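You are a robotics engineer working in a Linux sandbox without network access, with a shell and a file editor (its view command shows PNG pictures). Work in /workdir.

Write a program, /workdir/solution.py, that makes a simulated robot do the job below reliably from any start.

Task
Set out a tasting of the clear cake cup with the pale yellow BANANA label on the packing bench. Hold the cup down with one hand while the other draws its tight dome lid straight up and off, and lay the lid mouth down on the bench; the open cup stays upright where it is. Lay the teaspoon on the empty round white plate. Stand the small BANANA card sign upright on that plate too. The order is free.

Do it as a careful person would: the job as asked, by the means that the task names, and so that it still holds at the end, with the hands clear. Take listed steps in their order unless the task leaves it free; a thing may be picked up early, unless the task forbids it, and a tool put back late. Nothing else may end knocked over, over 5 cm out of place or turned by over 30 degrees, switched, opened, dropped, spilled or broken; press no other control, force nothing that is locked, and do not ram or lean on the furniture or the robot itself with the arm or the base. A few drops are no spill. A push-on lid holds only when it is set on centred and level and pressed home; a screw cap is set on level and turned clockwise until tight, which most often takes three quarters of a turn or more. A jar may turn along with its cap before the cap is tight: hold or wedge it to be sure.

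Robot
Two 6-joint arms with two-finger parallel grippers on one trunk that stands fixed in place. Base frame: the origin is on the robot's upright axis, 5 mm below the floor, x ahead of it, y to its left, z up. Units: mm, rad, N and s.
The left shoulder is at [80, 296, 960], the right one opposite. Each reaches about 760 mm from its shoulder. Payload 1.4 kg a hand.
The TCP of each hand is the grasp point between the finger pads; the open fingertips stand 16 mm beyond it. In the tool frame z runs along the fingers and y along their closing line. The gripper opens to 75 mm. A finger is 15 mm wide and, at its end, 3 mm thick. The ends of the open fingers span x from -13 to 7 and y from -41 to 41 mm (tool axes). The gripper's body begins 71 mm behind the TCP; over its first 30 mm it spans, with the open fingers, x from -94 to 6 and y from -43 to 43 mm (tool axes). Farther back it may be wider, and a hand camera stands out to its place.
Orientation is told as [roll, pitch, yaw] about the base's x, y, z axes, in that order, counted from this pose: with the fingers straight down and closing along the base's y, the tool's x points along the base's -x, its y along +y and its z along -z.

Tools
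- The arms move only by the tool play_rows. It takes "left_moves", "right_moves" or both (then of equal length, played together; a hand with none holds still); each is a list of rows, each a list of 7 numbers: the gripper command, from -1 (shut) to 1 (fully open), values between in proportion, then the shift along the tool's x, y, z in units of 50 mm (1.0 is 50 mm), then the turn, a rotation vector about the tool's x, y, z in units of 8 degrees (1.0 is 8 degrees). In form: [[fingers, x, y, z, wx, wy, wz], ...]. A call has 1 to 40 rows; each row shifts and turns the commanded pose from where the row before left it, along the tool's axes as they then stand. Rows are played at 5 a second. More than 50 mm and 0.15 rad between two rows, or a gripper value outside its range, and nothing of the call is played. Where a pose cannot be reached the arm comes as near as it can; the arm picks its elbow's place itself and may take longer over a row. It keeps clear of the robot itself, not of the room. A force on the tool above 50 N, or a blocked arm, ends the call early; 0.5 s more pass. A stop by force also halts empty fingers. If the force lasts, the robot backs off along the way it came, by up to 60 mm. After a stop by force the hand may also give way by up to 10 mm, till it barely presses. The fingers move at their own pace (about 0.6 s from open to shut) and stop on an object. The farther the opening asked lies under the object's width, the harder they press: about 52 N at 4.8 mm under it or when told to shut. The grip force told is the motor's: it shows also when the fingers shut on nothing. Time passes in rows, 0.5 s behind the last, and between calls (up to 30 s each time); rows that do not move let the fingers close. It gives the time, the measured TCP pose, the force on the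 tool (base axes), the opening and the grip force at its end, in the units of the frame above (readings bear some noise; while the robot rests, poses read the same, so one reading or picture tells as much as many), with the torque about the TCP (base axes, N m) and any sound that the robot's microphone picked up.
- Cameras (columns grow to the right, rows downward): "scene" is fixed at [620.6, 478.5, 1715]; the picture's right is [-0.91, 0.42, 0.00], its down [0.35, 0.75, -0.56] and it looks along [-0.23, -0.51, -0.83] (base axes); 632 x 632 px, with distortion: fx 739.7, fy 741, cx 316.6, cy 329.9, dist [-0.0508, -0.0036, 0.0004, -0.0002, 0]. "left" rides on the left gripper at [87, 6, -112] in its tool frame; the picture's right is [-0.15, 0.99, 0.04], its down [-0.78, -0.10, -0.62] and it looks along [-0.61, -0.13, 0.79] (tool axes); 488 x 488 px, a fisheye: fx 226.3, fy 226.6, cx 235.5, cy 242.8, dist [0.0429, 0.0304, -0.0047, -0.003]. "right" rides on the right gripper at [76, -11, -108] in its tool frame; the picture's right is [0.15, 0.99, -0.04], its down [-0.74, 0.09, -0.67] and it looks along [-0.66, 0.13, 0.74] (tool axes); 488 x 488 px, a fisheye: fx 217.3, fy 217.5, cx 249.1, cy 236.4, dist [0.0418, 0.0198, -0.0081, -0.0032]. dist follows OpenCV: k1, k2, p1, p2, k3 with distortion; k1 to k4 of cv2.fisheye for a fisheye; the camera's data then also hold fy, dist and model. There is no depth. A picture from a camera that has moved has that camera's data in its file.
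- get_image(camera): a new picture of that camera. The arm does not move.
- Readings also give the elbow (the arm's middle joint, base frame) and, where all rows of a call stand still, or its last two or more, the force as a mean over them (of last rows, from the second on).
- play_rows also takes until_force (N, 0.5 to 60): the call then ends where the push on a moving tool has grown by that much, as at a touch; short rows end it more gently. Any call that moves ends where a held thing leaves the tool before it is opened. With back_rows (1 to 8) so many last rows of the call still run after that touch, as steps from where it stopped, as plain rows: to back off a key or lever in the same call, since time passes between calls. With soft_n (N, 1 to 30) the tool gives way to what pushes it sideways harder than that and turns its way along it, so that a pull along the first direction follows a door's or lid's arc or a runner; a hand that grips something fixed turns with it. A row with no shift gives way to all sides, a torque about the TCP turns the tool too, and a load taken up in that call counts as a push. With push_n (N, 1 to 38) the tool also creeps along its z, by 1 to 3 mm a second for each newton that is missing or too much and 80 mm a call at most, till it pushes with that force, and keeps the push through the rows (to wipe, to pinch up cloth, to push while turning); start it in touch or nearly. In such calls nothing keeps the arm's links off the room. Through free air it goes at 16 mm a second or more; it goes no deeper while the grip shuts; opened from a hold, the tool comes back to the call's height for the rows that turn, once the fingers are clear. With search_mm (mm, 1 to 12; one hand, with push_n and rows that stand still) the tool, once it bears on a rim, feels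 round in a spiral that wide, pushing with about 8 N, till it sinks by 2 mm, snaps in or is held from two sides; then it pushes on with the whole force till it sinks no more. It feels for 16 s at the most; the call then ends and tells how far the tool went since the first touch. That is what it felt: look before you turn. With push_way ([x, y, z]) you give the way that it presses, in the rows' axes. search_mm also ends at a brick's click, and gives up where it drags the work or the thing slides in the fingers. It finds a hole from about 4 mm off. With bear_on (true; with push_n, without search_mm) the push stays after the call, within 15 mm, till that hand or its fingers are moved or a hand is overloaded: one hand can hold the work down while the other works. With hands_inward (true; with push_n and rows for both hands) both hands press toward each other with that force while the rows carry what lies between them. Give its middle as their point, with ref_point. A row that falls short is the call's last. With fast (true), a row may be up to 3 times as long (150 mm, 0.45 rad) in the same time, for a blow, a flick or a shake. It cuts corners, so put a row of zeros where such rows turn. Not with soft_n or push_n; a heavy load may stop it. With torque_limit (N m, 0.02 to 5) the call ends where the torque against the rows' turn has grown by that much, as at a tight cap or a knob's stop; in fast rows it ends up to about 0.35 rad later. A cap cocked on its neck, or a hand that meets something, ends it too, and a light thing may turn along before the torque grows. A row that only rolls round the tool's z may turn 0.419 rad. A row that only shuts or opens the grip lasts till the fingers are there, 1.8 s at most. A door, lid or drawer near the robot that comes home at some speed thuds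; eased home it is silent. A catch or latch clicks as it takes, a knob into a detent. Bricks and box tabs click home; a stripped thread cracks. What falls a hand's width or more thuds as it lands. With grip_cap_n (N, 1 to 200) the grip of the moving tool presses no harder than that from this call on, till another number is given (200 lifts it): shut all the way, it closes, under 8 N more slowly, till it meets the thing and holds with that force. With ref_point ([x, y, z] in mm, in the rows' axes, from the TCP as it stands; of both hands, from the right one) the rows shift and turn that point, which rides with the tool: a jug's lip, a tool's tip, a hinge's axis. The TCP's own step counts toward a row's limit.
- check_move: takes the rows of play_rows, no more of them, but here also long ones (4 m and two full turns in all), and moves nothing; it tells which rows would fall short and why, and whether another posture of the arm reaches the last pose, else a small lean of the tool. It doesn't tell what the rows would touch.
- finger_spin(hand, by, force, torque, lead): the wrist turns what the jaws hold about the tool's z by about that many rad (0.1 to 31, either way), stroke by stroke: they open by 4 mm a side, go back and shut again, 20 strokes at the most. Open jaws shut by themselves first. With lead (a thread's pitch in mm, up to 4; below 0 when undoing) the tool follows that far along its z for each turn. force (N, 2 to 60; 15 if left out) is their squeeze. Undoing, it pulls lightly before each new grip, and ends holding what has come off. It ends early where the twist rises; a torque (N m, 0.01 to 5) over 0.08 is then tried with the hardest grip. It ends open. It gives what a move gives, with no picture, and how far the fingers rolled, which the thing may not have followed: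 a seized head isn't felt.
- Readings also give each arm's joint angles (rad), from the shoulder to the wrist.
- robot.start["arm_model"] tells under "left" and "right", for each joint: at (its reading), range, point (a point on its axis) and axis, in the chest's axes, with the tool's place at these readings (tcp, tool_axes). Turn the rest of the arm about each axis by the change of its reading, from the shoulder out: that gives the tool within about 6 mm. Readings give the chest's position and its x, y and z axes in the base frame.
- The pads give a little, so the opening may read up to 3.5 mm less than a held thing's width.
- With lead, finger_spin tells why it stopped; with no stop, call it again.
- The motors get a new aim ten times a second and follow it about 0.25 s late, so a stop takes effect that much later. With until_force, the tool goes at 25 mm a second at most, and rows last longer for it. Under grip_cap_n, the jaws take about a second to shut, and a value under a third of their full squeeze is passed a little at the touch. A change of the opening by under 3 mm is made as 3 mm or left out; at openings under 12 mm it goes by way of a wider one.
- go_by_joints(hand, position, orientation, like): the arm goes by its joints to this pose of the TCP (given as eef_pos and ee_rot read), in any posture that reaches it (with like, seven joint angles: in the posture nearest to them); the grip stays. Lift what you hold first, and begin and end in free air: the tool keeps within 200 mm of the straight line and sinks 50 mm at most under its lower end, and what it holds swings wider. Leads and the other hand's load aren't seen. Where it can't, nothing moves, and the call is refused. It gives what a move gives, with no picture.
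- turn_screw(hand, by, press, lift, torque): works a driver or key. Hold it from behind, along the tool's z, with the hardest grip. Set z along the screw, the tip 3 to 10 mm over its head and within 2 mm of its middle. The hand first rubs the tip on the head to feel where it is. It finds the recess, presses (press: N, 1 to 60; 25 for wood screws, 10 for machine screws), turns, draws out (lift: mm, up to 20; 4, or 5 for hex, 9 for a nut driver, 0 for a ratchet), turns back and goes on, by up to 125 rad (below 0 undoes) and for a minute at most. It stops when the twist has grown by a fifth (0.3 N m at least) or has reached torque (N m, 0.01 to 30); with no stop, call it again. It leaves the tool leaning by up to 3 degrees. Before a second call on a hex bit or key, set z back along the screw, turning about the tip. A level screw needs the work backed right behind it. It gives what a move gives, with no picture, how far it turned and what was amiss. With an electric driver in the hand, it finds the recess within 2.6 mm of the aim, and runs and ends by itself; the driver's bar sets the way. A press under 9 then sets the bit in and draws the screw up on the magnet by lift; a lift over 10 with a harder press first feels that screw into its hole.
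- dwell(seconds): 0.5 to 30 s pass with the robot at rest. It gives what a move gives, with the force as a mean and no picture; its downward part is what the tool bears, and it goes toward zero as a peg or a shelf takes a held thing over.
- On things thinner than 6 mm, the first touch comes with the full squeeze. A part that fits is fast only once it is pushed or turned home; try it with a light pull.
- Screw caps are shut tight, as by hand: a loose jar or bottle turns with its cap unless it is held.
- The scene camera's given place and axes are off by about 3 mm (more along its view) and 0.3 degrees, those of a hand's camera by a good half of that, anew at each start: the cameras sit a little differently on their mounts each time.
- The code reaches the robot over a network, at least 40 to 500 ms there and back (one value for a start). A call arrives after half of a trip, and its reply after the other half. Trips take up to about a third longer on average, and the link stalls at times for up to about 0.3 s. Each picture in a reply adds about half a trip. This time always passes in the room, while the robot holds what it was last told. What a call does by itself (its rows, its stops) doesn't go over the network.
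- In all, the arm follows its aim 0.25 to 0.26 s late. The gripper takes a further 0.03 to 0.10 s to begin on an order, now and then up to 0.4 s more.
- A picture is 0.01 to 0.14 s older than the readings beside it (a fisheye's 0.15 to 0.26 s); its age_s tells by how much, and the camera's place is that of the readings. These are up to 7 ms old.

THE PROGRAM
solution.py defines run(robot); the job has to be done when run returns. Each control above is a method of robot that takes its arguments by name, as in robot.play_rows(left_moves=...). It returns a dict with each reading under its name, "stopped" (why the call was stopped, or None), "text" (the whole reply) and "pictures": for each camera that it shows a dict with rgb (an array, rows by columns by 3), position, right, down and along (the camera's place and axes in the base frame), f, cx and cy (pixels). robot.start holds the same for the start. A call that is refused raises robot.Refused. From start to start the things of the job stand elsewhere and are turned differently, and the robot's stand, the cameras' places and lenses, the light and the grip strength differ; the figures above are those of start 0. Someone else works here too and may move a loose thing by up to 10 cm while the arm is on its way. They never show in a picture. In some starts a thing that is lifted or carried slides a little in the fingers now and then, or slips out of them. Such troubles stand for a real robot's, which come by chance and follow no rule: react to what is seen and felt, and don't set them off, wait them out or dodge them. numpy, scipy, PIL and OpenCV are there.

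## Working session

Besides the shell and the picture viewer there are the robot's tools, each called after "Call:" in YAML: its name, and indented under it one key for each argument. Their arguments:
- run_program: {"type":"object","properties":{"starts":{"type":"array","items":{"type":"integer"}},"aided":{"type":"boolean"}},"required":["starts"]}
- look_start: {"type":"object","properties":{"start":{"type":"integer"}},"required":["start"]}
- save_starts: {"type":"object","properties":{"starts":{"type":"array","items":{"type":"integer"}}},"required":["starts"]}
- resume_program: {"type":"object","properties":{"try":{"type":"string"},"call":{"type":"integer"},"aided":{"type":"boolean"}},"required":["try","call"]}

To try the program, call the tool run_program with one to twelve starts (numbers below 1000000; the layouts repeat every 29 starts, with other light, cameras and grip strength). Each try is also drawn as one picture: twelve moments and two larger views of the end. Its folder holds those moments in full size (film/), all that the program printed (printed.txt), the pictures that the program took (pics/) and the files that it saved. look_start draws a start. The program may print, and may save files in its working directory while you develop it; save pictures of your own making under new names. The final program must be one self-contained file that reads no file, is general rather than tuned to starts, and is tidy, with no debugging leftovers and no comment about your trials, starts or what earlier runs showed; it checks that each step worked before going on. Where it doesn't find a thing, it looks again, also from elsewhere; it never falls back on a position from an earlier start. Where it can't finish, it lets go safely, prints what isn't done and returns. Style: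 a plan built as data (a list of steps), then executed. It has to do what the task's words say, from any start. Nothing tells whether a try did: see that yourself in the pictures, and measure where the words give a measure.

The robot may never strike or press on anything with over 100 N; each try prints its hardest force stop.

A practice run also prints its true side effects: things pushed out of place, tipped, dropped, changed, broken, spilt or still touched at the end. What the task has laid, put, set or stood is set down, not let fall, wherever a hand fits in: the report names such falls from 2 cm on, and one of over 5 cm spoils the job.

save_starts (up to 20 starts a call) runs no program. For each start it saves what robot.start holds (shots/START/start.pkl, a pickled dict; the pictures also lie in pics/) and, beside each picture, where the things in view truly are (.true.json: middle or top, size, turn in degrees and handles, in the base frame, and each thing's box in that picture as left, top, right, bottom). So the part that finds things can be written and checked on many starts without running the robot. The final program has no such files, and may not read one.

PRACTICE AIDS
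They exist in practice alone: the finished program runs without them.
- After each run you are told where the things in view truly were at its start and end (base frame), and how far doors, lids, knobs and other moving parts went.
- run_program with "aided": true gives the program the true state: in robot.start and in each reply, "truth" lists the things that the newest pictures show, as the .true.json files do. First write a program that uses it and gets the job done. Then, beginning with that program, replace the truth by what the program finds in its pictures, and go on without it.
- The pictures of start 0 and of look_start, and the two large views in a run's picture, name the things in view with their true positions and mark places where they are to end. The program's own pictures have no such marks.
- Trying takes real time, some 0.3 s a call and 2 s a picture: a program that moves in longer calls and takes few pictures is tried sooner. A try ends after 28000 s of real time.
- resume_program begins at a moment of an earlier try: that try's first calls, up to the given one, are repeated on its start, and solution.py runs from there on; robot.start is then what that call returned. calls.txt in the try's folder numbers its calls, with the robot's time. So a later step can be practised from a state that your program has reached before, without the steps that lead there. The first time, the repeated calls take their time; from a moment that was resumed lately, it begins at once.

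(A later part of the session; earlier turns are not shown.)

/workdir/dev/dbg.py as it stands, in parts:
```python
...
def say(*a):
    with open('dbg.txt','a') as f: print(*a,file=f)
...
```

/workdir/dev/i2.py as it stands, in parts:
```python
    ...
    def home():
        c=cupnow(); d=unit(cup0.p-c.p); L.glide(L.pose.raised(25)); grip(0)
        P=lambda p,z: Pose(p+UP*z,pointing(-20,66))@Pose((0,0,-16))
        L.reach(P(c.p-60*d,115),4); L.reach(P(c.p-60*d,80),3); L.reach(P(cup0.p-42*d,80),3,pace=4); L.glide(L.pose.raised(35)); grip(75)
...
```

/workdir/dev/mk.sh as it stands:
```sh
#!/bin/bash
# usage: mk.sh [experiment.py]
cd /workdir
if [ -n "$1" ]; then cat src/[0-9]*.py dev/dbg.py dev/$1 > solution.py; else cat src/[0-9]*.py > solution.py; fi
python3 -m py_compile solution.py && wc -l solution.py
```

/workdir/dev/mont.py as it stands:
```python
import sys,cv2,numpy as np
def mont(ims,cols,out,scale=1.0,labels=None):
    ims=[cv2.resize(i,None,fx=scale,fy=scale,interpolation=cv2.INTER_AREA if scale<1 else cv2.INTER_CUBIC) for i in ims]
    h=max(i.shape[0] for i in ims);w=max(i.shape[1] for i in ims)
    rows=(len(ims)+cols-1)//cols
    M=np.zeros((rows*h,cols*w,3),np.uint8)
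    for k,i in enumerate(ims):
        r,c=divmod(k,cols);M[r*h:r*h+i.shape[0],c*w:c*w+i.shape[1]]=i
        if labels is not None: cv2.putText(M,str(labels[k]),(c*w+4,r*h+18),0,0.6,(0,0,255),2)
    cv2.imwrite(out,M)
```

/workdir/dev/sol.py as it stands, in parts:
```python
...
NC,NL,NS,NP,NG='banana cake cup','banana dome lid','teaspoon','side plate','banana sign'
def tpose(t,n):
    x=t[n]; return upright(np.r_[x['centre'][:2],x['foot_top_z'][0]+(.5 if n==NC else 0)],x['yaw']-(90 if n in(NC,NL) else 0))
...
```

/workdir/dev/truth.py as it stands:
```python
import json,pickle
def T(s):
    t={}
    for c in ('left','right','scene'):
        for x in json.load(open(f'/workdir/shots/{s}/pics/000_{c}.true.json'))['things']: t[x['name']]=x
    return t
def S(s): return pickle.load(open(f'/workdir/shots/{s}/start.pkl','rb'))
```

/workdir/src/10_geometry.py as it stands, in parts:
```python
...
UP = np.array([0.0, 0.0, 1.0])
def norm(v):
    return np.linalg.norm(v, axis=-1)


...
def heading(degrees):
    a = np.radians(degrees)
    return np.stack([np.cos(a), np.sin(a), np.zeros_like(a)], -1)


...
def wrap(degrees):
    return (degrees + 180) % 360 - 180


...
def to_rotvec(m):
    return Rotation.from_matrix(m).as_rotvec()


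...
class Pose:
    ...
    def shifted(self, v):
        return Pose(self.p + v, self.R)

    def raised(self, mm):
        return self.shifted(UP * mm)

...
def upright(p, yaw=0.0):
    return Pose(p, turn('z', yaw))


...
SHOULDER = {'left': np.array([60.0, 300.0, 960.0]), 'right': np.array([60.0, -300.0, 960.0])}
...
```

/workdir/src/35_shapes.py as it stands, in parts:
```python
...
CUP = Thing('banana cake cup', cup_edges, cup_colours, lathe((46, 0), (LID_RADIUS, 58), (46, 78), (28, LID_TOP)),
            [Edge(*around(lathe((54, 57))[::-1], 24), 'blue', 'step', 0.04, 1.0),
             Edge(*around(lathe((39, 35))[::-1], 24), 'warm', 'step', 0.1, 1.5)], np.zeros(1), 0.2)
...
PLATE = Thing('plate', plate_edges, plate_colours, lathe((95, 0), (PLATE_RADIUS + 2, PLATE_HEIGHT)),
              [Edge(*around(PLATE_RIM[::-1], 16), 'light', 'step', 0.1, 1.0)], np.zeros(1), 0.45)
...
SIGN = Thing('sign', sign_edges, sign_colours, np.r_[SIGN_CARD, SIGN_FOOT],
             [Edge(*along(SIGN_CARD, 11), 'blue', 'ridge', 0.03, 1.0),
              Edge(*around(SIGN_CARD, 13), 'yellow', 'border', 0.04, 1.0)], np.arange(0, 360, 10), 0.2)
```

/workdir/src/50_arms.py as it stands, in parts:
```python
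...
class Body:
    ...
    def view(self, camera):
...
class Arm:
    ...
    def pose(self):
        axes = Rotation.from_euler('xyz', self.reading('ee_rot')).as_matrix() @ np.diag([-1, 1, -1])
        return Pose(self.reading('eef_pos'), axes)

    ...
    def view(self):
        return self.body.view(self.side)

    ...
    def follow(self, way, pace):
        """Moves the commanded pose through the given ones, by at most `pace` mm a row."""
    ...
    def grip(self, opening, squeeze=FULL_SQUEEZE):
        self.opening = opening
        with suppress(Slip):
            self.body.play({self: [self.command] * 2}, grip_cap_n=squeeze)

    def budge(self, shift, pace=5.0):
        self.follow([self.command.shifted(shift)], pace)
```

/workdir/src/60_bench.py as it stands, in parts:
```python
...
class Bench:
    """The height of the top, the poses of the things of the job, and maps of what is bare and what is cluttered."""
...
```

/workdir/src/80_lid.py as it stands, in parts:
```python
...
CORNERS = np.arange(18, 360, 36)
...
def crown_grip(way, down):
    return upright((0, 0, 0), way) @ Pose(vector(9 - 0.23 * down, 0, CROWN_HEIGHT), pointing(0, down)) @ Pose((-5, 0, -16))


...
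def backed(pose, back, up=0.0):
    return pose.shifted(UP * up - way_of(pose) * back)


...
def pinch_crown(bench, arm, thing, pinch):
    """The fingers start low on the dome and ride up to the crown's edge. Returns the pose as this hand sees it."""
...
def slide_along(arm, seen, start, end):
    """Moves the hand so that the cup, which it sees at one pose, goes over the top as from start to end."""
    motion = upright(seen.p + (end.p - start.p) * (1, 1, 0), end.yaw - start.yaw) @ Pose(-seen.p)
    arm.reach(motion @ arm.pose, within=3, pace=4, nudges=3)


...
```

```bash
cd /workdir && cat src/60_bench.py src/70_transfer.py src/75_handle.py src/80_lid.py
```

```text
# ---------------------------------------------------------------- what is known of the bench

MAP_CORNER, MAP_SHAPE, CELL = np.array([200.0, -750.0]), (110, 225), 6.0
CLUTTER_HEIGHT = 110.0


def map_cells(points):
    cells = np.clip(((points[..., :2] - MAP_CORNER) / CELL).round(), 0, np.array(MAP_SHAPE) - 1).astype(np.int32)
    return cells[..., 0], cells[..., 1]


def footprint(points):
    hull = cv2.convexHull(np.stack(map_cells(points)[::-1], -1))
    return cv2.fillConvexPoly(np.zeros(MAP_SHAPE, np.float32), hull, 1)


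class Bench:
    """The height of the top, the poses of the things of the job, and maps of what is bare and what is cluttered."""

    def __init__(self):
        self.level = None
        self.poses = {}
        self.bare = np.zeros(MAP_SHAPE, np.float32)
        self.cluttered = np.zeros(MAP_SHAPE, np.float32)

    @property
    def places(self):
        x, y = np.indices(MAP_SHAPE) * CELL + MAP_CORNER[:, None, None]
        return vector(x, y, self.level)

    def skyline(self, margin, ignored=()):
        """A function that tells the height of whatever stands within `margin` of points, over the top."""
        heights = CLUTTER_HEIGHT * self.cluttered
        for thing, pose in self.poses.items():
            if thing not in ignored:
                solid = pose.place(thing.solid)
                heights = np.maximum(heights, footprint(solid) * (solid[:, 2].max() - self.level))
        heights = cv2.dilate(heights, disc(margin / CELL))
        return lambda points: heights[map_cells(points)]

    def high_road(self, points):
        return self.level + CLUTTER_HEIGHT

    def low_road(self, points):
        return self.level + 25 + self.skyline(25)(points)

    def crowding(self, points, ignored=()):
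        """A cost for each set of points that grows as they come near other things."""
        cost = 0
        for margin, weight in ((0, 80), (12, 40), (24, 15), (36, 5)):
            heights = self.skyline(margin, ignored)(points)
            depth = np.where(heights > 0, self.level + heights + margin / 2 - points[..., 2], 0)
            cost = cost + weight * ramp(depth.max(-1), 0, 10)
        return cost


# ---------------------------------------------------------------- planning the spoon's and the sign's way to the plate

PAD = np.array([-3.0, 0.0, 8.0])

# A thing is pinched at one of its `points`, the likeliest first, in the plane through its x axis that leans by `lean`;
# the fingers may meet that plane up to `play` degrees aslant. It goes `offset` beside the plate's middle.
Handling = namedtuple('Handling', 'points lean play opening offset')
HANDLING = {SPOON: Handling(vector((-5, 12, -25, -42), 0, 10), 0, 20, 34, 44),
            SIGN: Handling(vector((0, -20, 20), -4, 35), SIGN_LEAN, 36, 48, 20)}
Transfer = namedtuple('Transfer', 'cost arm grasp held spot')


def short_of(poses, mm):
    """The poses from which the hand comes down to these, halfway between straight down and along its fingers."""
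    return poses.shifted(mm * unit(UP - poses.R[..., 2]))


def strain(arm, poses):
    """A cost that grows as the joints near their limits, and is infinite out of reach."""
    spare = slack(arm.side, poses)
    return np.where(spare > 0, np.maximum(22 - spare, 0) ** 2 / 12, np.inf)


def awkwardness(bench, arm, poses, opening, ignored):
    """The cost of working at each pose: strain there and on the way in, crowding, and nearness to the top."""
    cost = strain(arm, poses) + 0.3 * strain(arm, short_of(poses, 60))
    reached = np.isfinite(cost)
    headroom = poses[reached].place(np.concatenate(hand_parts(opening)[2:]))[..., 2].min(-1) - bench.level
    headroom -= PLATE_HEIGHT * (PLATE in ignored)
    cost[reached] += bench.crowding(poses[reached].place(hand_points(opening)), ignored)
    cost[reached] += np.where(headroom > 6, np.maximum(30 - headroom, 0), np.inf)
    return cost


def plan_transfer(arms, bench, thing, spots, spot_costs):
    """The easiest way for one of the arms to take a thing from where it is to one of the spots."""
    how = HANDLING[thing]
    point, side, down = combinations(np.arange(len(how.points)), (0, 180), np.arange(30, 151, 5))
    aligned = Pose(R=turn('z', side) @ pointing(0, down)) @ Pose(-PAD)
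    skew, slant = combinations(np.arange(-50, 51, 10), np.linspace(-1, 1, 9))
    met = turn('z', skew) @ turn('x', slant * how.play - how.lean)
    grasps = Pose(how.points[point, None], met) @ aligned[:, None]
    held = Pose(how.points[point], turn('x', -how.lean)) @ aligned
    options = []
    for arm in arms:
        taking = awkwardness(bench, arm, bench.poses[thing] @ grasps, how.opening, [thing])
        taking += skew ** 2 / 20 + 70 * slant ** 2
        leaving = awkwardness(bench, arm, spots @ held[:, None], how.opening, [thing, PLATE]) + spot_costs
        costs = taking.min(1) + leaving.min(1) + (down - 90) ** 2 / 80 + norm(how.points[point] - how.points[0]) ** 2 / 25
        best = np.argmin(costs)
        options.append(Transfer(costs[best], arm, grasps[best, np.argmin(taking[best])], held[best],
                                spots[np.argmin(leaving[best])]))
    return min(options, key=lambda option: option.cost)


def spots_on_plate(bench, thing):
    """Poses beside the plate's middle, with a cost for nearing its rim or what is already on it."""
    yaw, side = combinations(np.arange(0, 360, 10), np.arange(0, 360, 18))
    middle = bench.poses[PLATE].p + UP * PLATE_FLOOR
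    spots = upright(middle + HANDLING[thing].offset * heading(yaw + side), yaw)
    outline = spots.place(around(thing.solid, 8)[0])
    extent = norm((outline - middle)[..., :2]).max(-1)
    fits = extent < PLATE_RADIUS - 2
    return spots[fits], (bench.crowding(outline, [thing, PLATE]) + extent - extent.min())[fits]


# ---------------------------------------------------------------- taking and setting down

def track(view, thing, pose, shift=6.0):
    """Where a thing that is expected at about this pose shows in a view; None if it doesn't."""
    for offsets in (np.zeros((1, 3)), 2.5 * shift * heading(np.arange(0, 360, 60))):
        best = max((thing.fit(view, pose.shifted(offset), shift) for offset in offsets), key=lambda seen: seen.quality)
        if best.quality > thing.least_quality:
            return best.pose
    return None


def close_in(arm, thing, pose, stations, within=2.5):
    """Takes the hand through poses told in the thing's axes, steering by its camera. Returns the thing's pose as seen."""
    for station in stations:
        arm.reach(pose @ station, within)
        pose = track(arm.view(), thing, pose)
        if pose is None:
            raise Setback(f'the {thing.name} is not where it was')
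    return pose


def take(bench, thing, plan):
    arm, pose, how = plan.arm, bench.poses[thing], HANDLING[thing]
    arm.opening = how.opening
    arm.travel(pose @ short_of(plan.grasp, 65), bench.high_road)
    pose = close_in(arm, thing, pose, [short_of(plan.grasp, 65), short_of(plan.grasp, 35)])
    if thing is SPOON:
        arm.reach(pose @ plan.grasp.raised(10))
        say('  touch', np.diff(arm.touch_down(pose @ plan.grasp)), (pose.inverse() @ arm.pose).p - plan.grasp.p)
    else:
        arm.reach(pose @ plan.grasp, within=2.5)
    arm.view()
    arm.grip(0)
    del bench.poses[thing]
    arm.load = plan.held.inverse().place(thing.solid)
    arm.follow([arm.command.raised(30)], 10)
    arm.view()


def set_down(bench, thing, plan):
    arm, plate = plan.arm, bench.poses[PLATE]
    final = plate.inverse() @ plan.spot @ plan.held
    arm.travel(plate @ final.raised(35), bench.low_road, pace=20)
    plate = close_in(arm, PLATE, plate, [final.raised(35), final.raised(20)])
    arm.reach(plate @ final.raised(14))
    say('  touch', np.diff(arm.touch_down(plate @ final)), (plate.inverse() @ arm.pose).p - final.p)
    arm.view()
    arm.grip(26)
    arm.load = NO_LOAD
    bench.poses[thing] = plan.spot
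    arm.follow([short_of(arm.command, 75)], 10)
    arm.view()


# ---------------------------------------------------------------- opening the cup

# The cup and its lid are wider than the hands open. The lid is pinched at the edge of its flat crown, and the cup is
# gripped across one corner of its wall. Both have ten flats, one of them under the label.
CORNERS = np.arange(18, 360, 36)
CROWN_HEIGHT, CROWN_WIDTH, LID_MOUTH = 91.5, 54.5, 57.0
Opening = namedtuple('Opening', 'cost cup hold pinch')


def crown_grip(way, down):
    return upright((0, 0, 0), way) @ Pose(vector(9 - 0.23 * down, 0, CROWN_HEIGHT), pointing(0, down)) @ Pose((-5, 0, -16))


def wall_grip(way, height, axes):
    return upright((0, 0, 0), way) @ Pose((-29, 0, height), axes) @ Pose((-3, 0, -16))


def way_of(pose):
    return unit(pose.R[..., 2] * (1, 1, 0))


def backed(pose, back, up=0.0):
    return pose.shifted(UP * up - way_of(pose) * back)


def pinch_costs(bench, arm, poses, thing=CUP):
    crowding = bench.crowding(poses.place(hand_points(FULL_OPENING)), [thing])
    return strain(arm, backed(poses, -6, 10)) + 0.5 * crowding


def hold_options(bench, arm, cups):
    """Ways to grip the wall from above the bench, clear of the lid's way, and their costs with the cup at each pose."""
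    corner, off, down, lean = combinations(CORNERS, (-5, 0, 5), (42, 46, 52), (-7, 0, 7))
    holds = wall_grip(corner + off, 42, turn('x', lean) @ pointing(0, down, 180))
    poses = cups[:, None] @ holds
    spare = slack(arm.side, poses)
    costs = np.where(spare > -4, 4 * np.maximum(7 - spare, 0), np.inf) + np.abs(lean) + 2 * np.abs(off) + np.abs(down - 46) / 2
    reached = np.isfinite(costs)
    costs[reached] += 0.5 * bench.crowding(poses[reached].place(hand_points(FULL_OPENING)), [CUP])
    return holds, costs


def plan_opening(body, bench):
    """How the left hand holds and the right one pinches, and the pose nearest the cup's own at which they can."""
    cup, options = bench.poses[CUP], []
    corner, down = combinations(CORNERS, (9, 14, 19))
    pinches = crown_grip(corner, down)
    turns = np.arange(-18, 19, 3)
    slides = [np.zeros(3)] + [mm * heading(way) for mm in (20, 40, 60, 90, 120, 150) for way in range(150, 271, 20)]
    for slide in slides:
        sliding = slide.any() * (norm(slide) / 2 + bench.crowding(cup.shifted(slide).place(CUP.solid), [CUP]))
        if options and sliding > min(option.cost for option in options):
            continue
        cups = upright(cup.p + slide, cup.yaw + turns)
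        holds, holding = hold_options(bench, body.left, cups)
        pinching = pinch_costs(bench, body.right, cups[:, None] @ pinches) + (19 - down) / 2
        shifting = sliding + np.abs(turns) / 4 + 14 * (slide.any() | (turns != 0))
        apart = wrap(azimuth(way_of(pinches)) - azimuth(way_of(holds))[:, None])
        costs = shifting[:, None, None] + holding[:, :, None] + pinching[:, None] + np.where(np.abs(apart - 108) < 17, 0, np.inf)
        k, i, j = np.unravel_index(np.argmin(costs), costs.shape)
        options.append(Opening(costs[k, i, j], cups[k], holds[i], pinches[j]))
    return min(options, key=lambda option: option.cost)


def pinch_crown(bench, arm, thing, pinch):
    """The fingers start low on the dome and ride up to the crown's edge. Returns the pose as this hand sees it."""
    pose = bench.poses[thing]
    arm.opening = FULL_OPENING
    arm.travel(pose @ backed(pinch, 45, 35), bench.low_road)
    pose = close_in(arm, thing, pose, [backed(pinch, 45, 35)])
    for depth in (5.5, 8, 4, 10):
        pose = close_in(arm, thing, pose, [backed(pinch, 5, 9)])
        arm.reach(pose @ pinch.raised(-depth), within=1.2, nudges=5)
        arm.grip(CROWN_WIDTH - 10, 3)
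        arm.budge(-8 * UP)
        w = arm.width
        arm.grip(CROWN_WIDTH - 10)
        say('  crown', arm.side, w, arm.width)
        if arm.width > CROWN_WIDTH - 2.5:
            return pose
        arm.grip(FULL_OPENING)
    raise Setback('the fingers find no hold on the lid')


def slide_along(arm, seen, start, end):
    """Moves the hand so that the cup, which it sees at one pose, goes over the top as from start to end."""
    motion = upright(seen.p + (end.p - start.p) * (1, 1, 0), end.yaw - start.yaw) @ Pose(-seen.p)
    arm.reach(motion @ arm.pose, within=3, pace=4, nudges=3)


def shift_cup(bench, arm, target):
    """Slides and turns the shut cup by its lid."""
    cup = bench.poses[CUP]
    corner, down = combinations(CORNERS, np.arange(20, 61, 10))
    pinches = crown_grip(corner, down)
    costs = pinch_costs(bench, arm, cup @ pinches) + pinch_costs(bench, arm, target @ pinches) + np.abs(down - 30) / 5
    if np.isinf(costs.min()):
        raise Setback('the cup is out of reach')
    slide_along(arm, pinch_crown(bench, arm, CUP, pinches[np.argmin(costs)]), cup, target)
    bench.poses[CUP] = target
    arm.budge(-8 * UP)
    arm.grip(FULL_OPENING)
    arm.follow([arm.command.raised(25), backed(arm.command, 50, 60)], 10)


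def draw_lid(body):
    """Holds the cup down and draws the lid up ever harder. Whenever the hold slips, the hands lean more on each other."""
    holder, puller = body.arms
    at_rest = {arm: joints_for(arm.side, arm.command) for arm in body.arms}
    ahead, roll_axis, height = way_of(holder.pose), way_of(puller.pose), puller.pose.p[2]

    def exert(lean, pull, rows):
        loads = {holder: (max(lean - 2, 0) * ahead - 0.7 * pull * UP, np.zeros(3)),
                 puller: (pull * UP - lean * ahead, (50 * lean + 27 * pull) * roll_axis)}
        aims = {arm: tool_pose(arm.side, within_limits(joints + deflection(arm.side, joints, *loads[arm])))
                for arm, joints in at_rest.items()}
        with suppress(Slip):
            body.play({arm: [arm.command.toward(aim, (k + 1) / rows) for k in range(rows)] for arm, aim in aims.items()})

    def slip():
        return puller.pose.p[2] - holder.pose.p[2] - holder.width

    lean, pull, body.sounds = 3, 0, ''
    exert(lean, pull, 6)
    holder.grip(64, lean + 2)
    while pull < 30 and lean < 14 and puller.pose.p[2] < height + 22 and 'pop' not in body.sounds:
        before = slip()
        exert(lean, pull, 2)
        if pull % 3 == 0 or slip() > before + 1.5: say('   ', lean, pull, holder.width, holder.reading('grip_force'), '%.1f %.1f' % (slip() - before, puller.pose.p[2] - height), puller.width)
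        if slip() < before + 1.5:
            pull += 0.5
        elif 'pop' not in body.sounds:
            lean += 1
            holder.grip(64, lean + 2)
    if 'pop' not in body.sounds:
        holder.grip(FULL_OPENING)
        exert(0, 0, 20)
        raise Setback('the lid did not come off')


def spot_for_lid(bench, arm, near):
    """The lid's pose on a bare place, turned the way that the hand should come."""
    room = cv2.distanceTransform(bench.bare.astype(np.uint8), cv2.DIST_L2, 5) * CELL
    places, room = bench.places[::2, ::2], room[::2, ::2]
    roomy = (room > 0.5 * LID_RADIUS) & (norm(places - near) < 450)
    places, room = places[roomy], room[roomy]
    costs = np.maximum(LID_RADIUS + 35 - room, 0) ** 2 / 8 + norm(places - near) / 6
    costs += bench.crowding(places[:, None] + lathe((LID_RADIUS + 25, 0), (LID_RADIUS / 2, 0))[::4], [LID])
    spots = upright(places[:, None] - UP * LID_MOUTH, azimuth(places - SHOULDER[arm.side])[:, None] + np.arange(-45, 46, 15))
    costs = costs[:, None] + awkwardness(bench, arm, spots @ crown_grip(0, 35), FULL_OPENING, [LID])
    if not np.isfinite(costs).any():
        raise Setback('there is no bare place for the lid within reach')
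    return spots[np.unravel_index(np.argmin(costs), costs.shape)]


def lay_lid(bench, arm, spot):
    """The lid's far edge lands first; under a light grip it then swings level."""
    final = spot @ crown_grip(0, 35)
    arm.travel(final.raised(45), lambda points: bench.low_road(points) - 12, pace=15)
    arm.reach(final.raised(38), within=4, nudges=3)
    arm.view()
    say('  over', SPY[0].tell(NL), arm.width)
    arm.grip(CROWN_WIDTH - 10, 6)
    say('  touch', np.diff(arm.touch_down(final)))
    arm.view()
    say('  down', SPY[0].tell(NL), arm.width, (arm.pose.p - final.p))
    arm.budge(-14 * UP)
    arm.budge(18 * UP)
    arm.view()
    say('  pressed', SPY[0].tell(NL), arm.width, (arm.pose.p - final.p))
    arm.grip(FULL_OPENING)
    arm.load = NO_LOAD
    bench.poses[LID] = spot
    arm.follow([arm.command.raised(30), backed(arm.command, 40, 80)], 10)


def push_cup(body, bench, target):
    """Pushes the open cup over the top, nested between two open fingers."""
    cup = bench.poses[OPEN_CUP]
    off, down, roll = combinations(np.arange(-20, 21, 5), (36, 40, 44), (0, 180))
    pushes = wall_grip(azimuth(target.p - cup.p) - cup.yaw + off, 34, pointing(0, down + roll / 30, roll))
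    costs = np.array([sum(awkwardness(bench, arm, pose @ pushes, FULL_OPENING, [OPEN_CUP]) for pose in (cup, target))
                      for arm in body.arms]) + off ** 2 / 10
    if np.isinf(costs.min()):
        raise Setback('no hand can push the cup back to its place')
    side, best = np.unravel_index(np.argmin(costs), costs.shape)
    arm, push = body.arms[side], pushes[best]
    arm.opening = FULL_OPENING
    arm.travel(cup @ backed(push, 40, 45), bench.low_road)
    seen = close_in(arm, OPEN_CUP, cup, [backed(push, 40, 45), backed(push, 20, 3)])
    arm.reach(seen @ backed(push, 3), within=2, pace=5, nudges=4)
    slide_along(arm, seen, cup, target)
    bench.poses[OPEN_CUP] = target
    arm.follow([backed(arm.command, 25, 5), backed(arm.command, 45, 70)], 10)
    return arm
```

```bash
cd /workdir && cat dev/dbg.py dev/i9.py dev/g2.py dev/sol.py dev/j1.py dev/d.sh
```

```text
# ---- DEV ONLY
import pickle, time
np.set_printoptions(precision=1, suppress=True, linewidth=200)
NC,NL,NS,NP,NG='banana cake cup','banana dome lid','teaspoon','side plate','banana sign'
def say(*a):
    with open('dbg.txt','a') as f: print(*a,file=f)
class Spy:
    def __init__(s, robot):
        s.r=robot; s.start=robot.start; s.Refused=robot.Refused; s.log=[]; s.truth={}; s.tag=''; s.n=0; s.moves=[]
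        s.take(robot.start); SPY.append(s)
    def take(s,d):
        if 'left_eef_pos' in d: s.last={k:v for k,v in d.items() if k not in('pictures','arm_model')}
        for t in d.get('truth',[]): s.truth[t['name']]=t
        return d
    def play_rows(s,**k):
        s.n+=1; d=s.take(s.r.play_rows(**k)); s.moves.append((k,s.last))
        extra=[(k,v) for k,v in d.items() if k not in s.start and k not in('stopped','truth') and 'mean' not in k and 'joints allow' not in k]
        if d['stopped'] or extra: say('   !',s.n,d['stopped'],extra)
        return d
    def get_image(s,camera):
        s.n+=1; d=s.take(s.r.get_image(camera=camera)); s.log.append(dict(tag=s.tag,n=s.n,cam=camera,pic=d['pictures'][camera],read=s.last,truth=dict(s.truth))); return d
    def pose(s,n):
        x=s.truth[n]; return upright(np.r_[x['centre'][:2],x['foot_top_z'][0]+(.5 if n==NC else 0)],x['yaw']-(90 if n in(NC,NL) else 0))
    def tell(s,*names):
        return ' | '.join(f"{n.split()[-1]} {s.truth[n]['centre']} y{s.truth[n]['yaw']} t{s.truth[n]['tilt']}" for n in names if n in s.truth)
    def save(s): pickle.dump(s.log,open('log.pkl','wb')); pickle.dump(s.moves,open('moves.pkl','wb'))
def lookout(side):
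    s=1 if side=='left' else -1
    return Pose((380,330*s,1130),pointing(-20*s,57))
def begin(robot):
    spy=Spy(robot); b=Body(spy)
    for a in b.arms:
        if a.pose.p[2]<1000: a.follow([a.command.raised(1010-a.pose.p[2])],35)
    for a in b.arms: a.travel(lookout(a.side),lambda p:1020)
    return spy,b
_track=track
def track(view,thing,pose,*a,**k):
    r=_track(view,thing,pose,*a,**k)
    SPY[0].log[-1].setdefault('tracks',[]).append((thing.name,(pose.p,pose.R),None if r is None else (r.p,r.R))); return r
SPY=[]
def run(robot):
    spy,b=begin(robot); b.left.view(); b.right.view()
    try: work(spy,b)
    except Setback as e: say('SETBACK',e)
    finally: spy.save()
def work(spy,b):
    spy.tag='first'; b.view('scene')
    bench=Bench(); bench.level=spy.pose(NP).p[2]; L,R=b.arms; home=spy.pose(NC)
    bench.poses={CUP:spy.pose(NC),PLATE:upright(spy.pose(NP).p),SPOON:spy.pose(NS),SIGN:spy.pose(NG)}
    P=bench.places; bench.bare=((P[...,0]>home.p[0]-130)&(P[...,0]<home.p[0]+110)&(P[...,1]>spy.pose(NP).p[1])).astype(np.float32)
    def plan_it():
        t=time.time(); plan=plan_opening(b,bench); c=bench.poses[CUP]
        say('plan %.0f'%plan.cost,plan.cup.p-c.p,'turn %.0f'%wrap(plan.cup.yaw-c.yaw),'hold %.0f pinch %.0f down %.0f'%(azimuth(way_of(plan.cup@plan.hold)),azimuth(way_of(plan.cup@plan.pinch)),-np.degrees(np.arcsin(plan.pinch.R[2,2]))),'%.1fs'%(time.time()-t)); return plan
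    plan=plan_it()
    if max(plan.cup.gap(bench.poses[CUP]))>1:
        spy.tag='shift'; shift_cup(bench,L,plan.cup); L.view(); say('shifted',spy.pose(NC).p-plan.cup.p,wrap(spy.pose(NC).yaw-plan.cup.yaw),spy.tell(NC))
    spy.tag='station'; cup=bench.poses[CUP]
    L.travel(cup@backed(plan.hold,50,35),bench.low_road)
    cup=close_in(L,CUP,cup,[backed(plan.hold,50,35)]); y=cup.yaw; cup=turned_to_label(L.view(),cup,np.arange(-15,16)); say('label',wrap(cup.yaw-y))
    spy.tag='crown'; pinch_crown(bench,R,CUP,plan.pinch)
    spy.tag='hold'; cup=close_in(L,CUP,cup,[backed(plan.hold,50,35),backed(plan.hold,20,2)],1.5); L.reach(cup@plan.hold,1.2,nudges=4)
    say('hold',np.round(L.pose.gap(cup@plan.hold),1),spy.tell(NC),'call',spy.n); c=spy.pose(NC)
    spy.tag='draw'; draw_lid(b); L.view(); R.view(); say('popped',R.width,spy.pose(NC).p-c.p,spy.tell(NL),'call',spy.n)
    if R.width<50: return
    R.load=plan.pinch.inverse().place(LID.solid[::6]); del bench.poses[CUP]; bench.poses[OPEN_CUP]=spy.pose(NC)
    L.grip(75); L.glide(backed(L.pose,45,25)); spy.tag='open'; L.view()
    bench.poses[CUP]=home; spot=spot_for_lid(bench,R,c.p); del bench.poses[CUP]; say('spot',spot.p+UP*75.5,spot.yaw)
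    spy.tag='lay'; lay_lid(bench,R,spot); R.view(); say('laid',spy.tell(NL,NC))
    for a in (R,L): a.travel(LOOKOUT[a.side],bench.low_road)
    if norm(home.p-spy.pose(NC).p)>20:
        spy.tag='push'; a=push_cup(b,bench,home); a.travel(LOOKOUT[a.side],bench.low_road)
    spy.tag='last'; b.view('scene'); L.view(); R.view(); say('home',spy.pose(NC).p-home.p,wrap(spy.pose(NC).yaw-home.yaw))
def run(robot):
    spy,b=begin(robot); b.view('scene'); b.left.view(); b.right.view()
    try: work(spy,b)
    except Setback as e: say('SETBACK',e)
    spy.save()
def work(spy,b):
    bench=Bench(); bench.level=spy.pose(NP).p[2]
    bench.poses={CUP:spy.pose(NC),PLATE:upright(spy.pose(NP).p),SPOON:spy.pose(NS),SIGN:spy.pose(NG)}
    for th,N in ((SPOON,NS),(SIGN,NG)):
      for k in range(3):
        b.view('scene'); bench.poses[th]=spy.pose(N)
        plan=plan_transfer(b.arms,bench,th,*spots_on_plate(bench,th)); say(th.name,plan.arm.side,'cost %.0f'%plan.cost, spy.tell(N))
        try:
            spy.tag='take '+N; take(bench,th,plan); say('  w',plan.arm.width,spy.tell(N))
            spy.tag='set '+N; set_down(bench,th,plan); say('  before',spy.log[-2]['truth'][N]['centre'],spy.log[-2]['truth'][N]['tilt'],'after',spy.tell(N),'miss',spy.pose(N).p-plan.spot.p,wrap(spy.pose(N).yaw-plan.spot.yaw))
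            plan.arm.travel(lookout(plan.arm.side),bench.high_road); break
        except Setback as e:
            say('  setback',e); plan.arm.load=NO_LOAD; plan.arm.travel(lookout(plan.arm.side),bench.high_road)
    spy.tag='end'; b.view('scene'); b.left.view(); b.right.view()
import glob,sys,pickle,time,json
sys.path.insert(0,'/workdir/dev')
for _f in sorted(glob.glob('/workdir/src/[0-9]*.py')): exec(compile(open(_f).read(),_f,'exec'))
from truth import T as TR,S as ST
from mont import mont
np.set_printoptions(precision=1, suppress=True, linewidth=200)
NC,NL,NS,NP,NG='banana cake cup','banana dome lid','teaspoon','side plate','banana sign'
def tpose(t,n):
    x=t[n]; return upright(np.r_[x['centre'][:2],x['foot_top_z'][0]+(.5 if n==NC else 0)],x['yaw']-(90 if n in(NC,NL) else 0))
def LOG(run,s): return pickle.load(open(glob.glob(f'/workdir/runs/{run}_start{s}')[0]+'/log.pkl','rb'))
def rp(d,h): return Pose(d[h+'_eef_pos'],Rotation.from_euler('xyz',d[h+'_ee_rot']).as_matrix()@np.diag([-1,1,-1]))
def V(e):
    v=View(e['pic'])
    if e['cam']!='scene':
        for part in hand_parts(e['read'][e['cam']+'_width'])[:3]: v.hide(rp(e['read'],e['cam']).place(part))
    return v
def crop(v,p,mm,size=400,pts=None):
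    c=v.pixels(p); r=max(8,int(mm*v.focal[0]/norm(p-v.camera.p))); S=size/(2*r)
    M=np.array([[S,0,size/2-S*c[0]],[0,S,size/2-S*c[1]]])
    im=cv2.warpAffine(v.rgb[...,::-1].copy(),M,(size,size),flags=cv2.INTER_CUBIC)
    if pts is not None:
        for u in (v.pixels(pts)-c)*S+size/2: cv2.circle(im,(int(round(u[0])),int(round(u[1]))),1,(0,0,255),-1)
    return im
def epts(v,shape,p): return p.place(np.concatenate([e.points for e in shape(p.inverse().place(v.camera.p))]))
def MOV(run,s): return pickle.load(open(f'/workdir/runs/{run}_start{s}/moves.pkl','rb'))
import sys; sys.path.insert(0,'dev')
from sol import *
from types import SimpleNamespace as N
b=N(left=N(side='left'),right=N(side='right'))
for s in range(29):
    t=TR(s); bench=Bench(); bench.level=tpose(t,NP).p[2]; c=tpose(t,NC); bench.poses={CUP:c,PLATE:tpose(t,NP)}
    t0=time.time(); plan=plan_opening(b,bench)
    print(s,'%.0f'%plan.cost,(plan.cup.p-c.p)[:2].round(),'t%.0f'%wrap(plan.cup.yaw-c.yaw),'h%.0f p%.0f d%.0f'%(azimuth(way_of(plan.cup@plan.hold)),azimuth(way_of(plan.cup@plan.pinch)),-np.degrees(np.arcsin(plan.pinch.R[2,2]))),'%.1fs'%(time.time()-t0),end=' |\n'[:2+s%2])
cd /workdir; r=$(ls runs | tail -1 | cut -c1-3); for d in $(ls -d runs/${1:-$r}_* | sort -V); do echo "== $d"; cut -c1-${2:-190} $d/dbg.txt; done
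```

```bash
cd /workdir && ls runs/036_start14 && grep -rl "moved or tipped" runs 2>/dev/null | head; python3 dev/j1.py; bash dev/d.sh 036 170 | sed -n 1,140p
```

```text
calls.txt
dbg.txt
film
film.png
log.pkl
moves.pkl
pics
printed.txt
solution.py
0 0 [0. 0.] t0 h-61 p47 d19 0.1s |1 41 [-26. -31.] t6 h-70 p38 d9 0.5s |
2 20 [0. 0.] t-12 h-63 p45 d14 0.2s |3 51 [-39. -46.] t6 h-70 p38 d9 0.7s |
4 13 [0. 0.] t0 h-79 p29 d9 0.2s |5 12 [0. 0.] t0 h-67 p46 d14 0.2s |
6 33 [-13. -15.] t3 h-66 p42 d9 0.5s |7 0 [0. 0.] t0 h-79 p29 d19 0.1s |
8 0 [0. 0.] t0 h-73 p35 d19 0.1s |9 79 [-77. -92.] t-9 h-64 p44 d14 0.8s |
10 0 [0. 0.] t0 h-81 p27 d19 0.1s |11 10 [0. 0.] t0 h-80 p21 d14 0.1s |
12 7 [0. 0.] t0 h-80 p28 d9 0.1s |13 34 [-13. -15.] t12 h-63 p45 d9 0.5s |
14 87 [-77. -92.] t9 h-63 p45 d9 0.8s |15 31 [-13. -15.] t3 h-64 p44 d9 0.5s |
16 80 [-77. -92.] t-15 h-67 p41 d14 0.8s |17 10 [0. 0.] t0 h-85 p16 d14 0.1s |
18 39 [-35. -20.] t0 h-67 p41 d9 0.5s |19 32 [-13. -15.] t12 h-77 p31 d9 0.4s |
20 51 [-39. -46.] t3 h-64 p44 d9 0.7s |21 0 [0. 0.] t0 h-84 p24 d19 0.1s |
22 0 [0. 0.] t0 h-78 p30 d19 0.1s |23 7 [0. 0.] t0 h-54 p54 d9 0.1s |
24 29 [-17. -10.] t0 h-70 p38 d9 0.3s |25 64 [-58. -69.] t9 h-78 p30 d14 0.6s |
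26 18 [0. 0.] t0 h-74 p34 d9 0.2s |27 7 [0. 0.] t0 h-87 p14 d19 0.1s |
28 0 [0. 0.] t0 h-77 p31 d19 0.1s |== runs/036_start2
plan 20 [0. 0. 0.] turn -12 hold -63 pinch 45 down 14 0.3s
  crown left 54.5 54.0
shifted [  1. -10.   0.] 0.0 cup [552.0, 224.0, 919.0] y-99.0 t0
label 0.0
  crown right 57.5 54.2
hold [2.9 0.5] cup [557.0, 226.0, 919.0] y-103.0 t0 call 55
    3 0 71.9 4.6 0.0 0.8 54.2
    3 3.0 71.8 4.2 -0.0 1.5 54.2
   ! 67 stopped in row 2 (left hand): the held thing left the tool; the commanded pose is now the measured one [('heard', 'pop'), ('stopped in row 2 (left hand)', 'the he
    3 4.5 64.1 0.0 26.3 15.8 54.2
popped 54.2 [ 3. -8.  0.] lid [546.0, 245.0, 981.0] y-100.0 t3 call 69
spot [512.  114.  909.5] 27.487478235970855
  over lid [502.0, 111.0, 945.0] y-115.0 t24 54.2
  touch [-0.1 -1.3 -0.5 -0.4 -2.4 -2.2 -4.6 -8.8 -4.7 -0.3 -0.3]
  down lid [510.0, 112.0, 915.0] y-118.0 t6 54.5 [-1.  -1.2 10.7]
  pressed lid [511.0, 113.0, 915.0] y-118.0 t6 54.5 [ 0.7 -0.9 11. ]
   ! 92 None [('right hand out of reach, approached as far as the arm can', "row 1 (row 1: the arm can't take that pose from this posture; short by 0.0 mm and 0.052 rad)"
laid lid [512.0, 116.0, 915.0] y-118.0 t6 | cup [559.0, 214.0, 919.0] y-105.0 t0
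SETBACK no hand can push the cup back to its place
== runs/036_start14
plan 173 [-103.9  -60.     0. ] turn 15 hold -57 pinch 51 down 9 0.7s
  crown left 69.8 54.4
shifted [-11.1 -15.    0. ] -6.0 cup [511.0, 274.0, 931.0] y-99.0 t0
label -5.0105873583083
  crown right 64.8 56.9
hold [2.8 0.5] cup [518.0, 273.0, 931.0] y-101.0 t0 call 58
    3 0 74.2 6.5 0.0 0.3 56.5
    3 3.0 74.2 6.8 0.4 1.8 56.5
    3 6.0 74.2 6.0 0.1 3.6 56.5
   ! 75 None [('heard', 'pop')]
    3 7.0 74.2 6.0 58.4 62.1 56.5
popped 56.5 [ 1. -3.  0.] lid [506.0, 293.0, 1040.0] y-97.0 t9 call 77
spot [584.  114.  921.5] 23.311428481200956
  over lid [572.0, 109.0, 964.0] y-127.0 t29 56.5
  touch [-0.9 -0.2 -0.2 -0.9 -0.3 -0.5 -0.6]
  down lid [577.0, 109.0, 962.0] y-128.0 t25 56.9 [ 3.   0.3 37.5]
  pressed lid [581.0, 107.0, 947.0] y-121.0 t6 56.2 [-2.2 -4.8 26.6]
laid lid [581.0, 96.0, 939.0] y-120.0 t12 | cup [517.0, 267.0, 931.0] y-99.0 t0
home [4. 0. 0.] 0.0
== runs/036_start15
plan 37 [-17.3 -10.    0. ] turn 3 hold -64 pinch 44 down 9 0.3s
  crown left 54.5 53.8
shifted [ -7.7 -11.    0. ] -5.0 cup [535.0, 245.0, 938.0] y-69.0 t0
label -6.00102113675203
  crown right 55.4 54.1
hold [1.3 0.5] cup [539.0, 243.0, 938.0] y-69.0 t0 call 63
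    3 0 66.2 4.9 5.7 0.4 54.1
    4 0 66.2 5.0 0.0 0.5 54.1
    4 3.0 66.2 4.6 -0.1 1.9 54.3
   ! 78 None [('heard', 'pop')]
    4 5.0 65.5 0.4 9.6 11.0 54.3
popped 54.3 [ -1. -23.   0.] lid [534.0, 256.0, 1003.0] y-67.0 t3 call 80
spot [536.   78.  928.5] 23.453709216705967
  over lid [519.0, 80.0, 973.0] y-85.0 t28 54.3
  touch [-6.5 -1.3 -2.2 -4.2 -2.1 -2.6 -2.4 -0.6 -0.1]
  down lid [523.0, 84.0, 951.0] y-85.0 t28 54.7 [ 3.   2.6 13.3]
  pressed lid [524.0, 84.0, 951.0] y-86.0 t27 54.7 [ 3.6  2.7 12.8]
laid lid [519.0, 75.0, 928.0] y-68.0 t0 | cup [538.0, 220.0, 938.0] y-70.0 t0
   ! 120 None [('left hand out of reach, approached as far as the arm can', 'row 10 (row 10: joint 4 at its end (1 is at the shoulder); short by 11.0 mm and 0.0 rad)')]
home [10.  8.  0.] 1.0
== runs/036_start23
plan 14 [0. 0. 0.] turn 0 hold -54 pinch 54 down 9 0.2s
label 0.0
  crown right 54.7 53.8
hold [1.2 0.3] cup [514.0, 289.0, 927.0] y-90.0 t0 call 36
   ! 39 stopped in row 1 (left hand): the held thing left the tool; the commanded pose is now the measured one [('stopped in row 1 (left hand)', 'the held thing left the 
    3 0 63.4 0.0 1.5 1.1 53.8
    3 3.0 63.7 1.6 1.1 2.6 53.8
    3 4.5 63.4 0.7 1.8 3.5 53.8
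    4 6.0 63.7 1.6 0.8 3.9 53.8
    4 6.5 63.7 2.1 2.1 4.8 53.8
    5 7.0 63.7 1.6 2.2 5.3 53.8
    6 8.0 63.7 2.9 2.5 7.9 53.8
    8 9.0 63.7 3.0 0.7 9.1 53.8
    8 11.0 64.0 4.1 2.9 13.4 53.8
    9 11.0 64.0 3.9 2.5 15.7 53.8
    10 11.0 64.0 4.1 1.8 16.8 53.8
   ! 79 None [('heard', 'pop')]
    11 12.0 63.4 0.1 42.7 66.5 53.8
popped 53.8 [  9. -56.   0.] lid [472.0, 322.0, 1036.0] y-83.0 t4 call 81
spot [476.  114.  917.5] 29.861938147903132
  over lid [464.0, 105.0, 953.0] y-105.0 t42 53.8
  touch [-2.9 -0.8 -0.4]
  down lid [466.0, 106.0, 949.0] y-105.0 t42 54.7 [ 0.6  0.6 31. ]
  pressed lid [468.0, 107.0, 951.0] y-104.0 t46 54.4 [ 4.   1.3 32.5]
laid lid [471.0, 83.0, 917.0] y-81.0 t0 | cup [524.0, 230.0, 927.0] y-68.0 t0
SETBACK no hand can push the cup back to its place
```

```bash
cd /workdir && cat > dev/k1.py <<'EOF'
def work(spy,b):
    spy.tag='first'; b.view('scene')
    bench=Bench(); bench.level=spy.pose(NP).p[2]; L,R=b.arms; home=spy.pose(NC)
    bench.poses={CUP:spy.pose(NC),PLATE:upright(spy.pose(NP).p),SIGN:spy.pose(NG)}
    d=norm((home.p-SHOULDER['right'])[:2]); target=upright(home.p+(d-755)*heading(215),home.yaw); say('d',d,target.p-home.p)
    def tell(t):
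        L.view(); c=spy.pose(NC); say(t,'cup',c.p-home.p,wrap(c.yaw-home.yaw),spy.truth[NC]['tilt'],'hand',L.pose.p-h0.p,np.degrees(to_rotvec(L.pose.R@h0.R.T)),'cmd',L.command.p-L.pose.p,L.width)
    pinch=crown_grip(CORNERS[np.argmin(abs(wrap(CORNERS+home.yaw)))],30)
    h0=home@pinch
    seen=pinch_crown(bench,L,CUP,pinch); tell('pinched'); h0=L.pose
    slide_along(L,seen,home,target); tell('slid')
    slide_along(L,seen.shifted(target.p-home.p),target,home); tell('back')
    L.budge(-8*UP); tell('pressed')
    L.grip(75); tell('open')
    L.follow([L.command.raised(25), backed(L.command, 50, 60)], 10); tell('away')
EOF
bash dev/mk.sh k1.py; python3 - <<'EOF'
import sys; sys.path.insert(0,'/workdir/dev')
from sol import *
print(sorted((int(norm((tpose(TR(s),NC).p-SHOULDER['right'])[:2])),s) for s in range(29)))
EOF
```

```text
1220 solution.py
[(634, 7), (637, 22), (640, 27), (649, 10), (649, 21), (666, 28), (681, 17), (692, 8), (693, 0), (700, 11), (712, 5), (725, 2), (725, 4), (727, 12), (737, 26), (739, 23), (747, 19), (752, 24), (755, 15), (758, 6), (759, 13), (765, 18), (769, 1), (784, 3), (797, 20), (805, 25), (838, 16), (839, 9), (861, 14)]
```

Call:
run_program:
  starts: [14,25,3]
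  aided: true

```text
start 14: the program ran to its end; ended at 45 s after 33 calls; force stops 0; side effects: cup banana was moved or tipped; picture: runs/037_start14/film.png
truly, at the start (base frame, mm): banana cake cup middle [626.0, 349.0, 931.0], turned -108.0 degrees; teaspoon middle [573.0, 223.0, 910.0], turned -176.0 degrees; side plate middle [591.0, 19.0, 913.0], turned 95.0 degrees; banana sign middle [554.0, -268.0, 928.0], turned -118.0 degrees; right bench cupboard door middle [492.0, -317.0, 513.0], turned to 0.0 degrees (shut 0.0, open 108.0); spare silk sunflower middle [812.0, -222.0, 954.0], turned 89.0 degrees; bud pot middle [809.0, -222.0, 929.0], turned 90.0 degrees; small banana cake middle [626.0, 349.0, 937.0], turned -80.0 degrees; carrot cake cup middle [774.0, -501.0, 931.0], turned -39.0 degrees; banana dome lid middle [626.0, 349.0, 978.0], turned -108.0 degrees; small carrot cake middle [774.0, -501.0, 937.0], turned -112.0 degrees; carrot dome lid middle [774.0, -501.0, 978.0], turned -39.0 degrees
truly, at the end (base frame, mm): banana cake cup middle [632.0, 343.0, 931.0], turned -111.0 degrees; teaspoon middle [573.0, 223.0, 910.0], turned -176.0 degrees; side plate middle [591.0, 19.0, 913.0], turned 95.0 degrees; banana sign middle [554.0, -268.0, 928.0], turned -118.0 degrees; banana dome lid middle [632.0, 343.0, 978.0], turned -111.0 degrees; small banana cake middle [633.0, 344.0, 937.0], turned -83.0 degrees; glass of glaze middle [777.0, 141.0, 945.0], turned 128.0 degrees; microwave door middle [897.0, 368.0, 1044.0], turned to 0.0 degrees (shut 0.0, open 100.0); microwave timer dial middle [868.0, 139.0, 1000.0], turned to 0.0 degrees (shut 0.0, open 300.0); microwave power dial middle [868.0, 139.0, 1097.0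], turned to 180.0 degrees (shut 0.0, open 180.0); cream jug middle [827.0, -6.0, 953.0], turned -154.0 degrees
truly, parts that move: right bench cupboard door turns from 0 (shut) to 108 (open) degrees: 0 at the start, 0 to 0 on the way, 0 at the end; microwave door turns from 0 (shut) to 100 (open) degrees: 0 at the start, 0 to 0 on the way, 0 at the end; microwave power dial turns from 0 (shut) to 180 (open) degrees: 180 at the start, 180 to 180 on the way, 180 at the end; microwave timer dial turns from 0 (shut) to 300 (open) degrees: 0 at the start, 0 to 0 on the way, 0 at the end

start 25: the program ran to its end; ended at 38 s after 33 calls; force stops 0; side effects: none; picture: runs/037_start25/film.png
truly, at the start (base frame, mm): banana cake cup middle [655.0, 243.0, 931.0], turned -87.0 degrees; teaspoon middle [633.0, 58.0, 911.0], turned -144.0 degrees; side plate middle [578.0, -101.0, 913.0], turned 174.0 degrees; banana sign middle [549.0, -284.0, 929.0], turned -5.0 degrees; small banana cake middle [655.0, 243.0, 938.0], turned -59.0 degrees; banana dome lid middle [655.0, 243.0, 978.0], turned -87.0 degrees; right bench cupboard door middle [477.0, -391.0, 514.0], turned to 0.0 degrees (shut 0.0, open 108.0); cream jug middle [776.0, -168.0, 953.0], turned 119.0 degrees; spare silk sunflower middle [805.0, -331.0, 954.0], turned 83.0 degrees; bud pot middle [802.0, -331.0, 929.0], turned 83.0 degrees; left bench cupboard door middle [543.0, 172.0, 514.0], turned to 0.0 degrees (shut 0.0, open 108.0)
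truly, at the end (base frame, mm): banana cake cup middle [659.0, 234.0, 931.0], turned -88.0 degrees; teaspoon middle [633.0, 58.0, 911.0], turned -144.0 degrees; side plate middle [578.0, -101.0, 913.0], turned 174.0 degrees; banana sign middle [549.0, -284.0, 929.0], turned -5.0 degrees; banana dome lid middle [659.0, 234.0, 978.0], turned -88.0 degrees; small banana cake middle [659.0, 232.0, 938.0], turned -60.0 degrees; microwave door middle [954.0, 246.0, 1044.0], turned to 0.0 degrees (shut 0.0, open 100.0); glass of glaze middle [791.0, -41.0, 946.0], turned 84.0 degrees; microwave timer dial middle [900.0, 21.0, 1001.0], turned to 0.0 degrees (shut 0.0, open 300.0); microwave power dial middle [900.0, 21.0, 1098.0], turned to 180.0 degrees (shut 0.0, open 180.0); spare silk sunflower middle [805.0, -331.0, 954.0], turned 83.0 degrees
truly, parts that move: right bench cupboard door turns from 0 (shut) to 108 (open) degrees: 0 at the start, 0 to 0 on the way, 0 at the end; left bench cupboard door turns from 0 (shut) to 108 (open) degrees: 0 at the start, 0 to 0 on the way, 0 at the end; microwave door turns from 0 (shut) to 100 (open) degrees: 0 at the start, 0 to 0 on the way, 0 at the end; microwave timer dial turns from 0 (shut) to 300 (open) degrees: 0 at the start, 0 to 0 on the way, 0 at the end; microwave power dial turns from 0 (shut) to 180 (open) degrees: 180 at the start, 180 to 180 on the way, 180 at the end

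start 3: the program ran to its end; ended at 43 s after 32 calls; force stops 0; side effects: none; picture: runs/037_start3/film.png
truly, at the start (base frame, mm): banana cake cup middle [537.0, 323.0, 937.0], turned -76.0 degrees; teaspoon middle [521.0, 182.0, 916.0], turned -145.0 degrees; side plate middle [511.0, -54.0, 919.0], turned 92.0 degrees; banana sign middle [503.0, -332.0, 933.0], turned 92.0 degrees; small banana cake middle [537.0, 323.0, 943.0], turned -48.0 degrees; banana dome lid middle [537.0, 323.0, 983.0], turned -76.0 degrees; left bench cupboard door middle [414.0, 216.0, 519.0], turned to 0.0 degrees (shut 0.0, open 108.0); right bench cupboard door middle [455.0, -349.0, 519.0], turned to 0.0 degrees (shut 0.0, open 108.0); glass of glaze middle [670.0, 105.0, 951.0], turned 122.0 degrees
truly, at the end (base frame, mm): banana cake cup middle [543.0, 314.0, 937.0], turned -82.0 degrees; teaspoon middle [521.0, 182.0, 916.0], turned -145.0 degrees; side plate middle [511.0, -54.0, 919.0], turned 92.0 degrees; banana sign middle [503.0, -332.0, 933.0], turned 92.0 degrees; banana dome lid middle [543.0, 314.0, 983.0], turned -82.0 degrees; small banana cake middle [543.0, 313.0, 943.0], turned -53.0 degrees; glass of glaze middle [670.0, 105.0, 951.0], turned 122.0 degrees; microwave door middle [804.0, 366.0, 1050.0], turned to 0.0 degrees (shut 0.0, open 100.0); microwave timer dial middle [792.0, 135.0, 1006.0], turned to 0.0 degrees (shut 0.0, open 300.0); microwave power dial middle [792.0, 135.0, 1103.0], turned to 180.0 degrees (shut 0.0, open 180.0); spare silk sunflower middle [766.0, -229.0, 960.0], turned 94.0 degrees; carrot dome lid middle [789.0, -415.0, 983.0], turned -35.0 degrees; bud pot middle [763.0, -229.0, 935.0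], turned 94.0 degrees
truly, parts that move: left bench cupboard door turns from 0 (shut) to 108 (open) degrees: 0 at the start, 0 to 0 on the way, 0 at the end; right bench cupboard door turns from 0 (shut) to 108 (open) degrees: 0 at the start, 0 to 0 on the way, 0 at the end; microwave door turns from 0 (shut) to 100 (open) degrees: 0 at the start, 0 to 0 on the way, 0 at the end; microwave timer dial turns from 0 (shut) to 300 (open) degrees: 0 at the start, 0 to 0 on the way, 0 at the end; microwave power dial turns from 0 (shut) to 180 (open) degrees: 180 at the start, 180 to 180 on the way, 180 at the end
```

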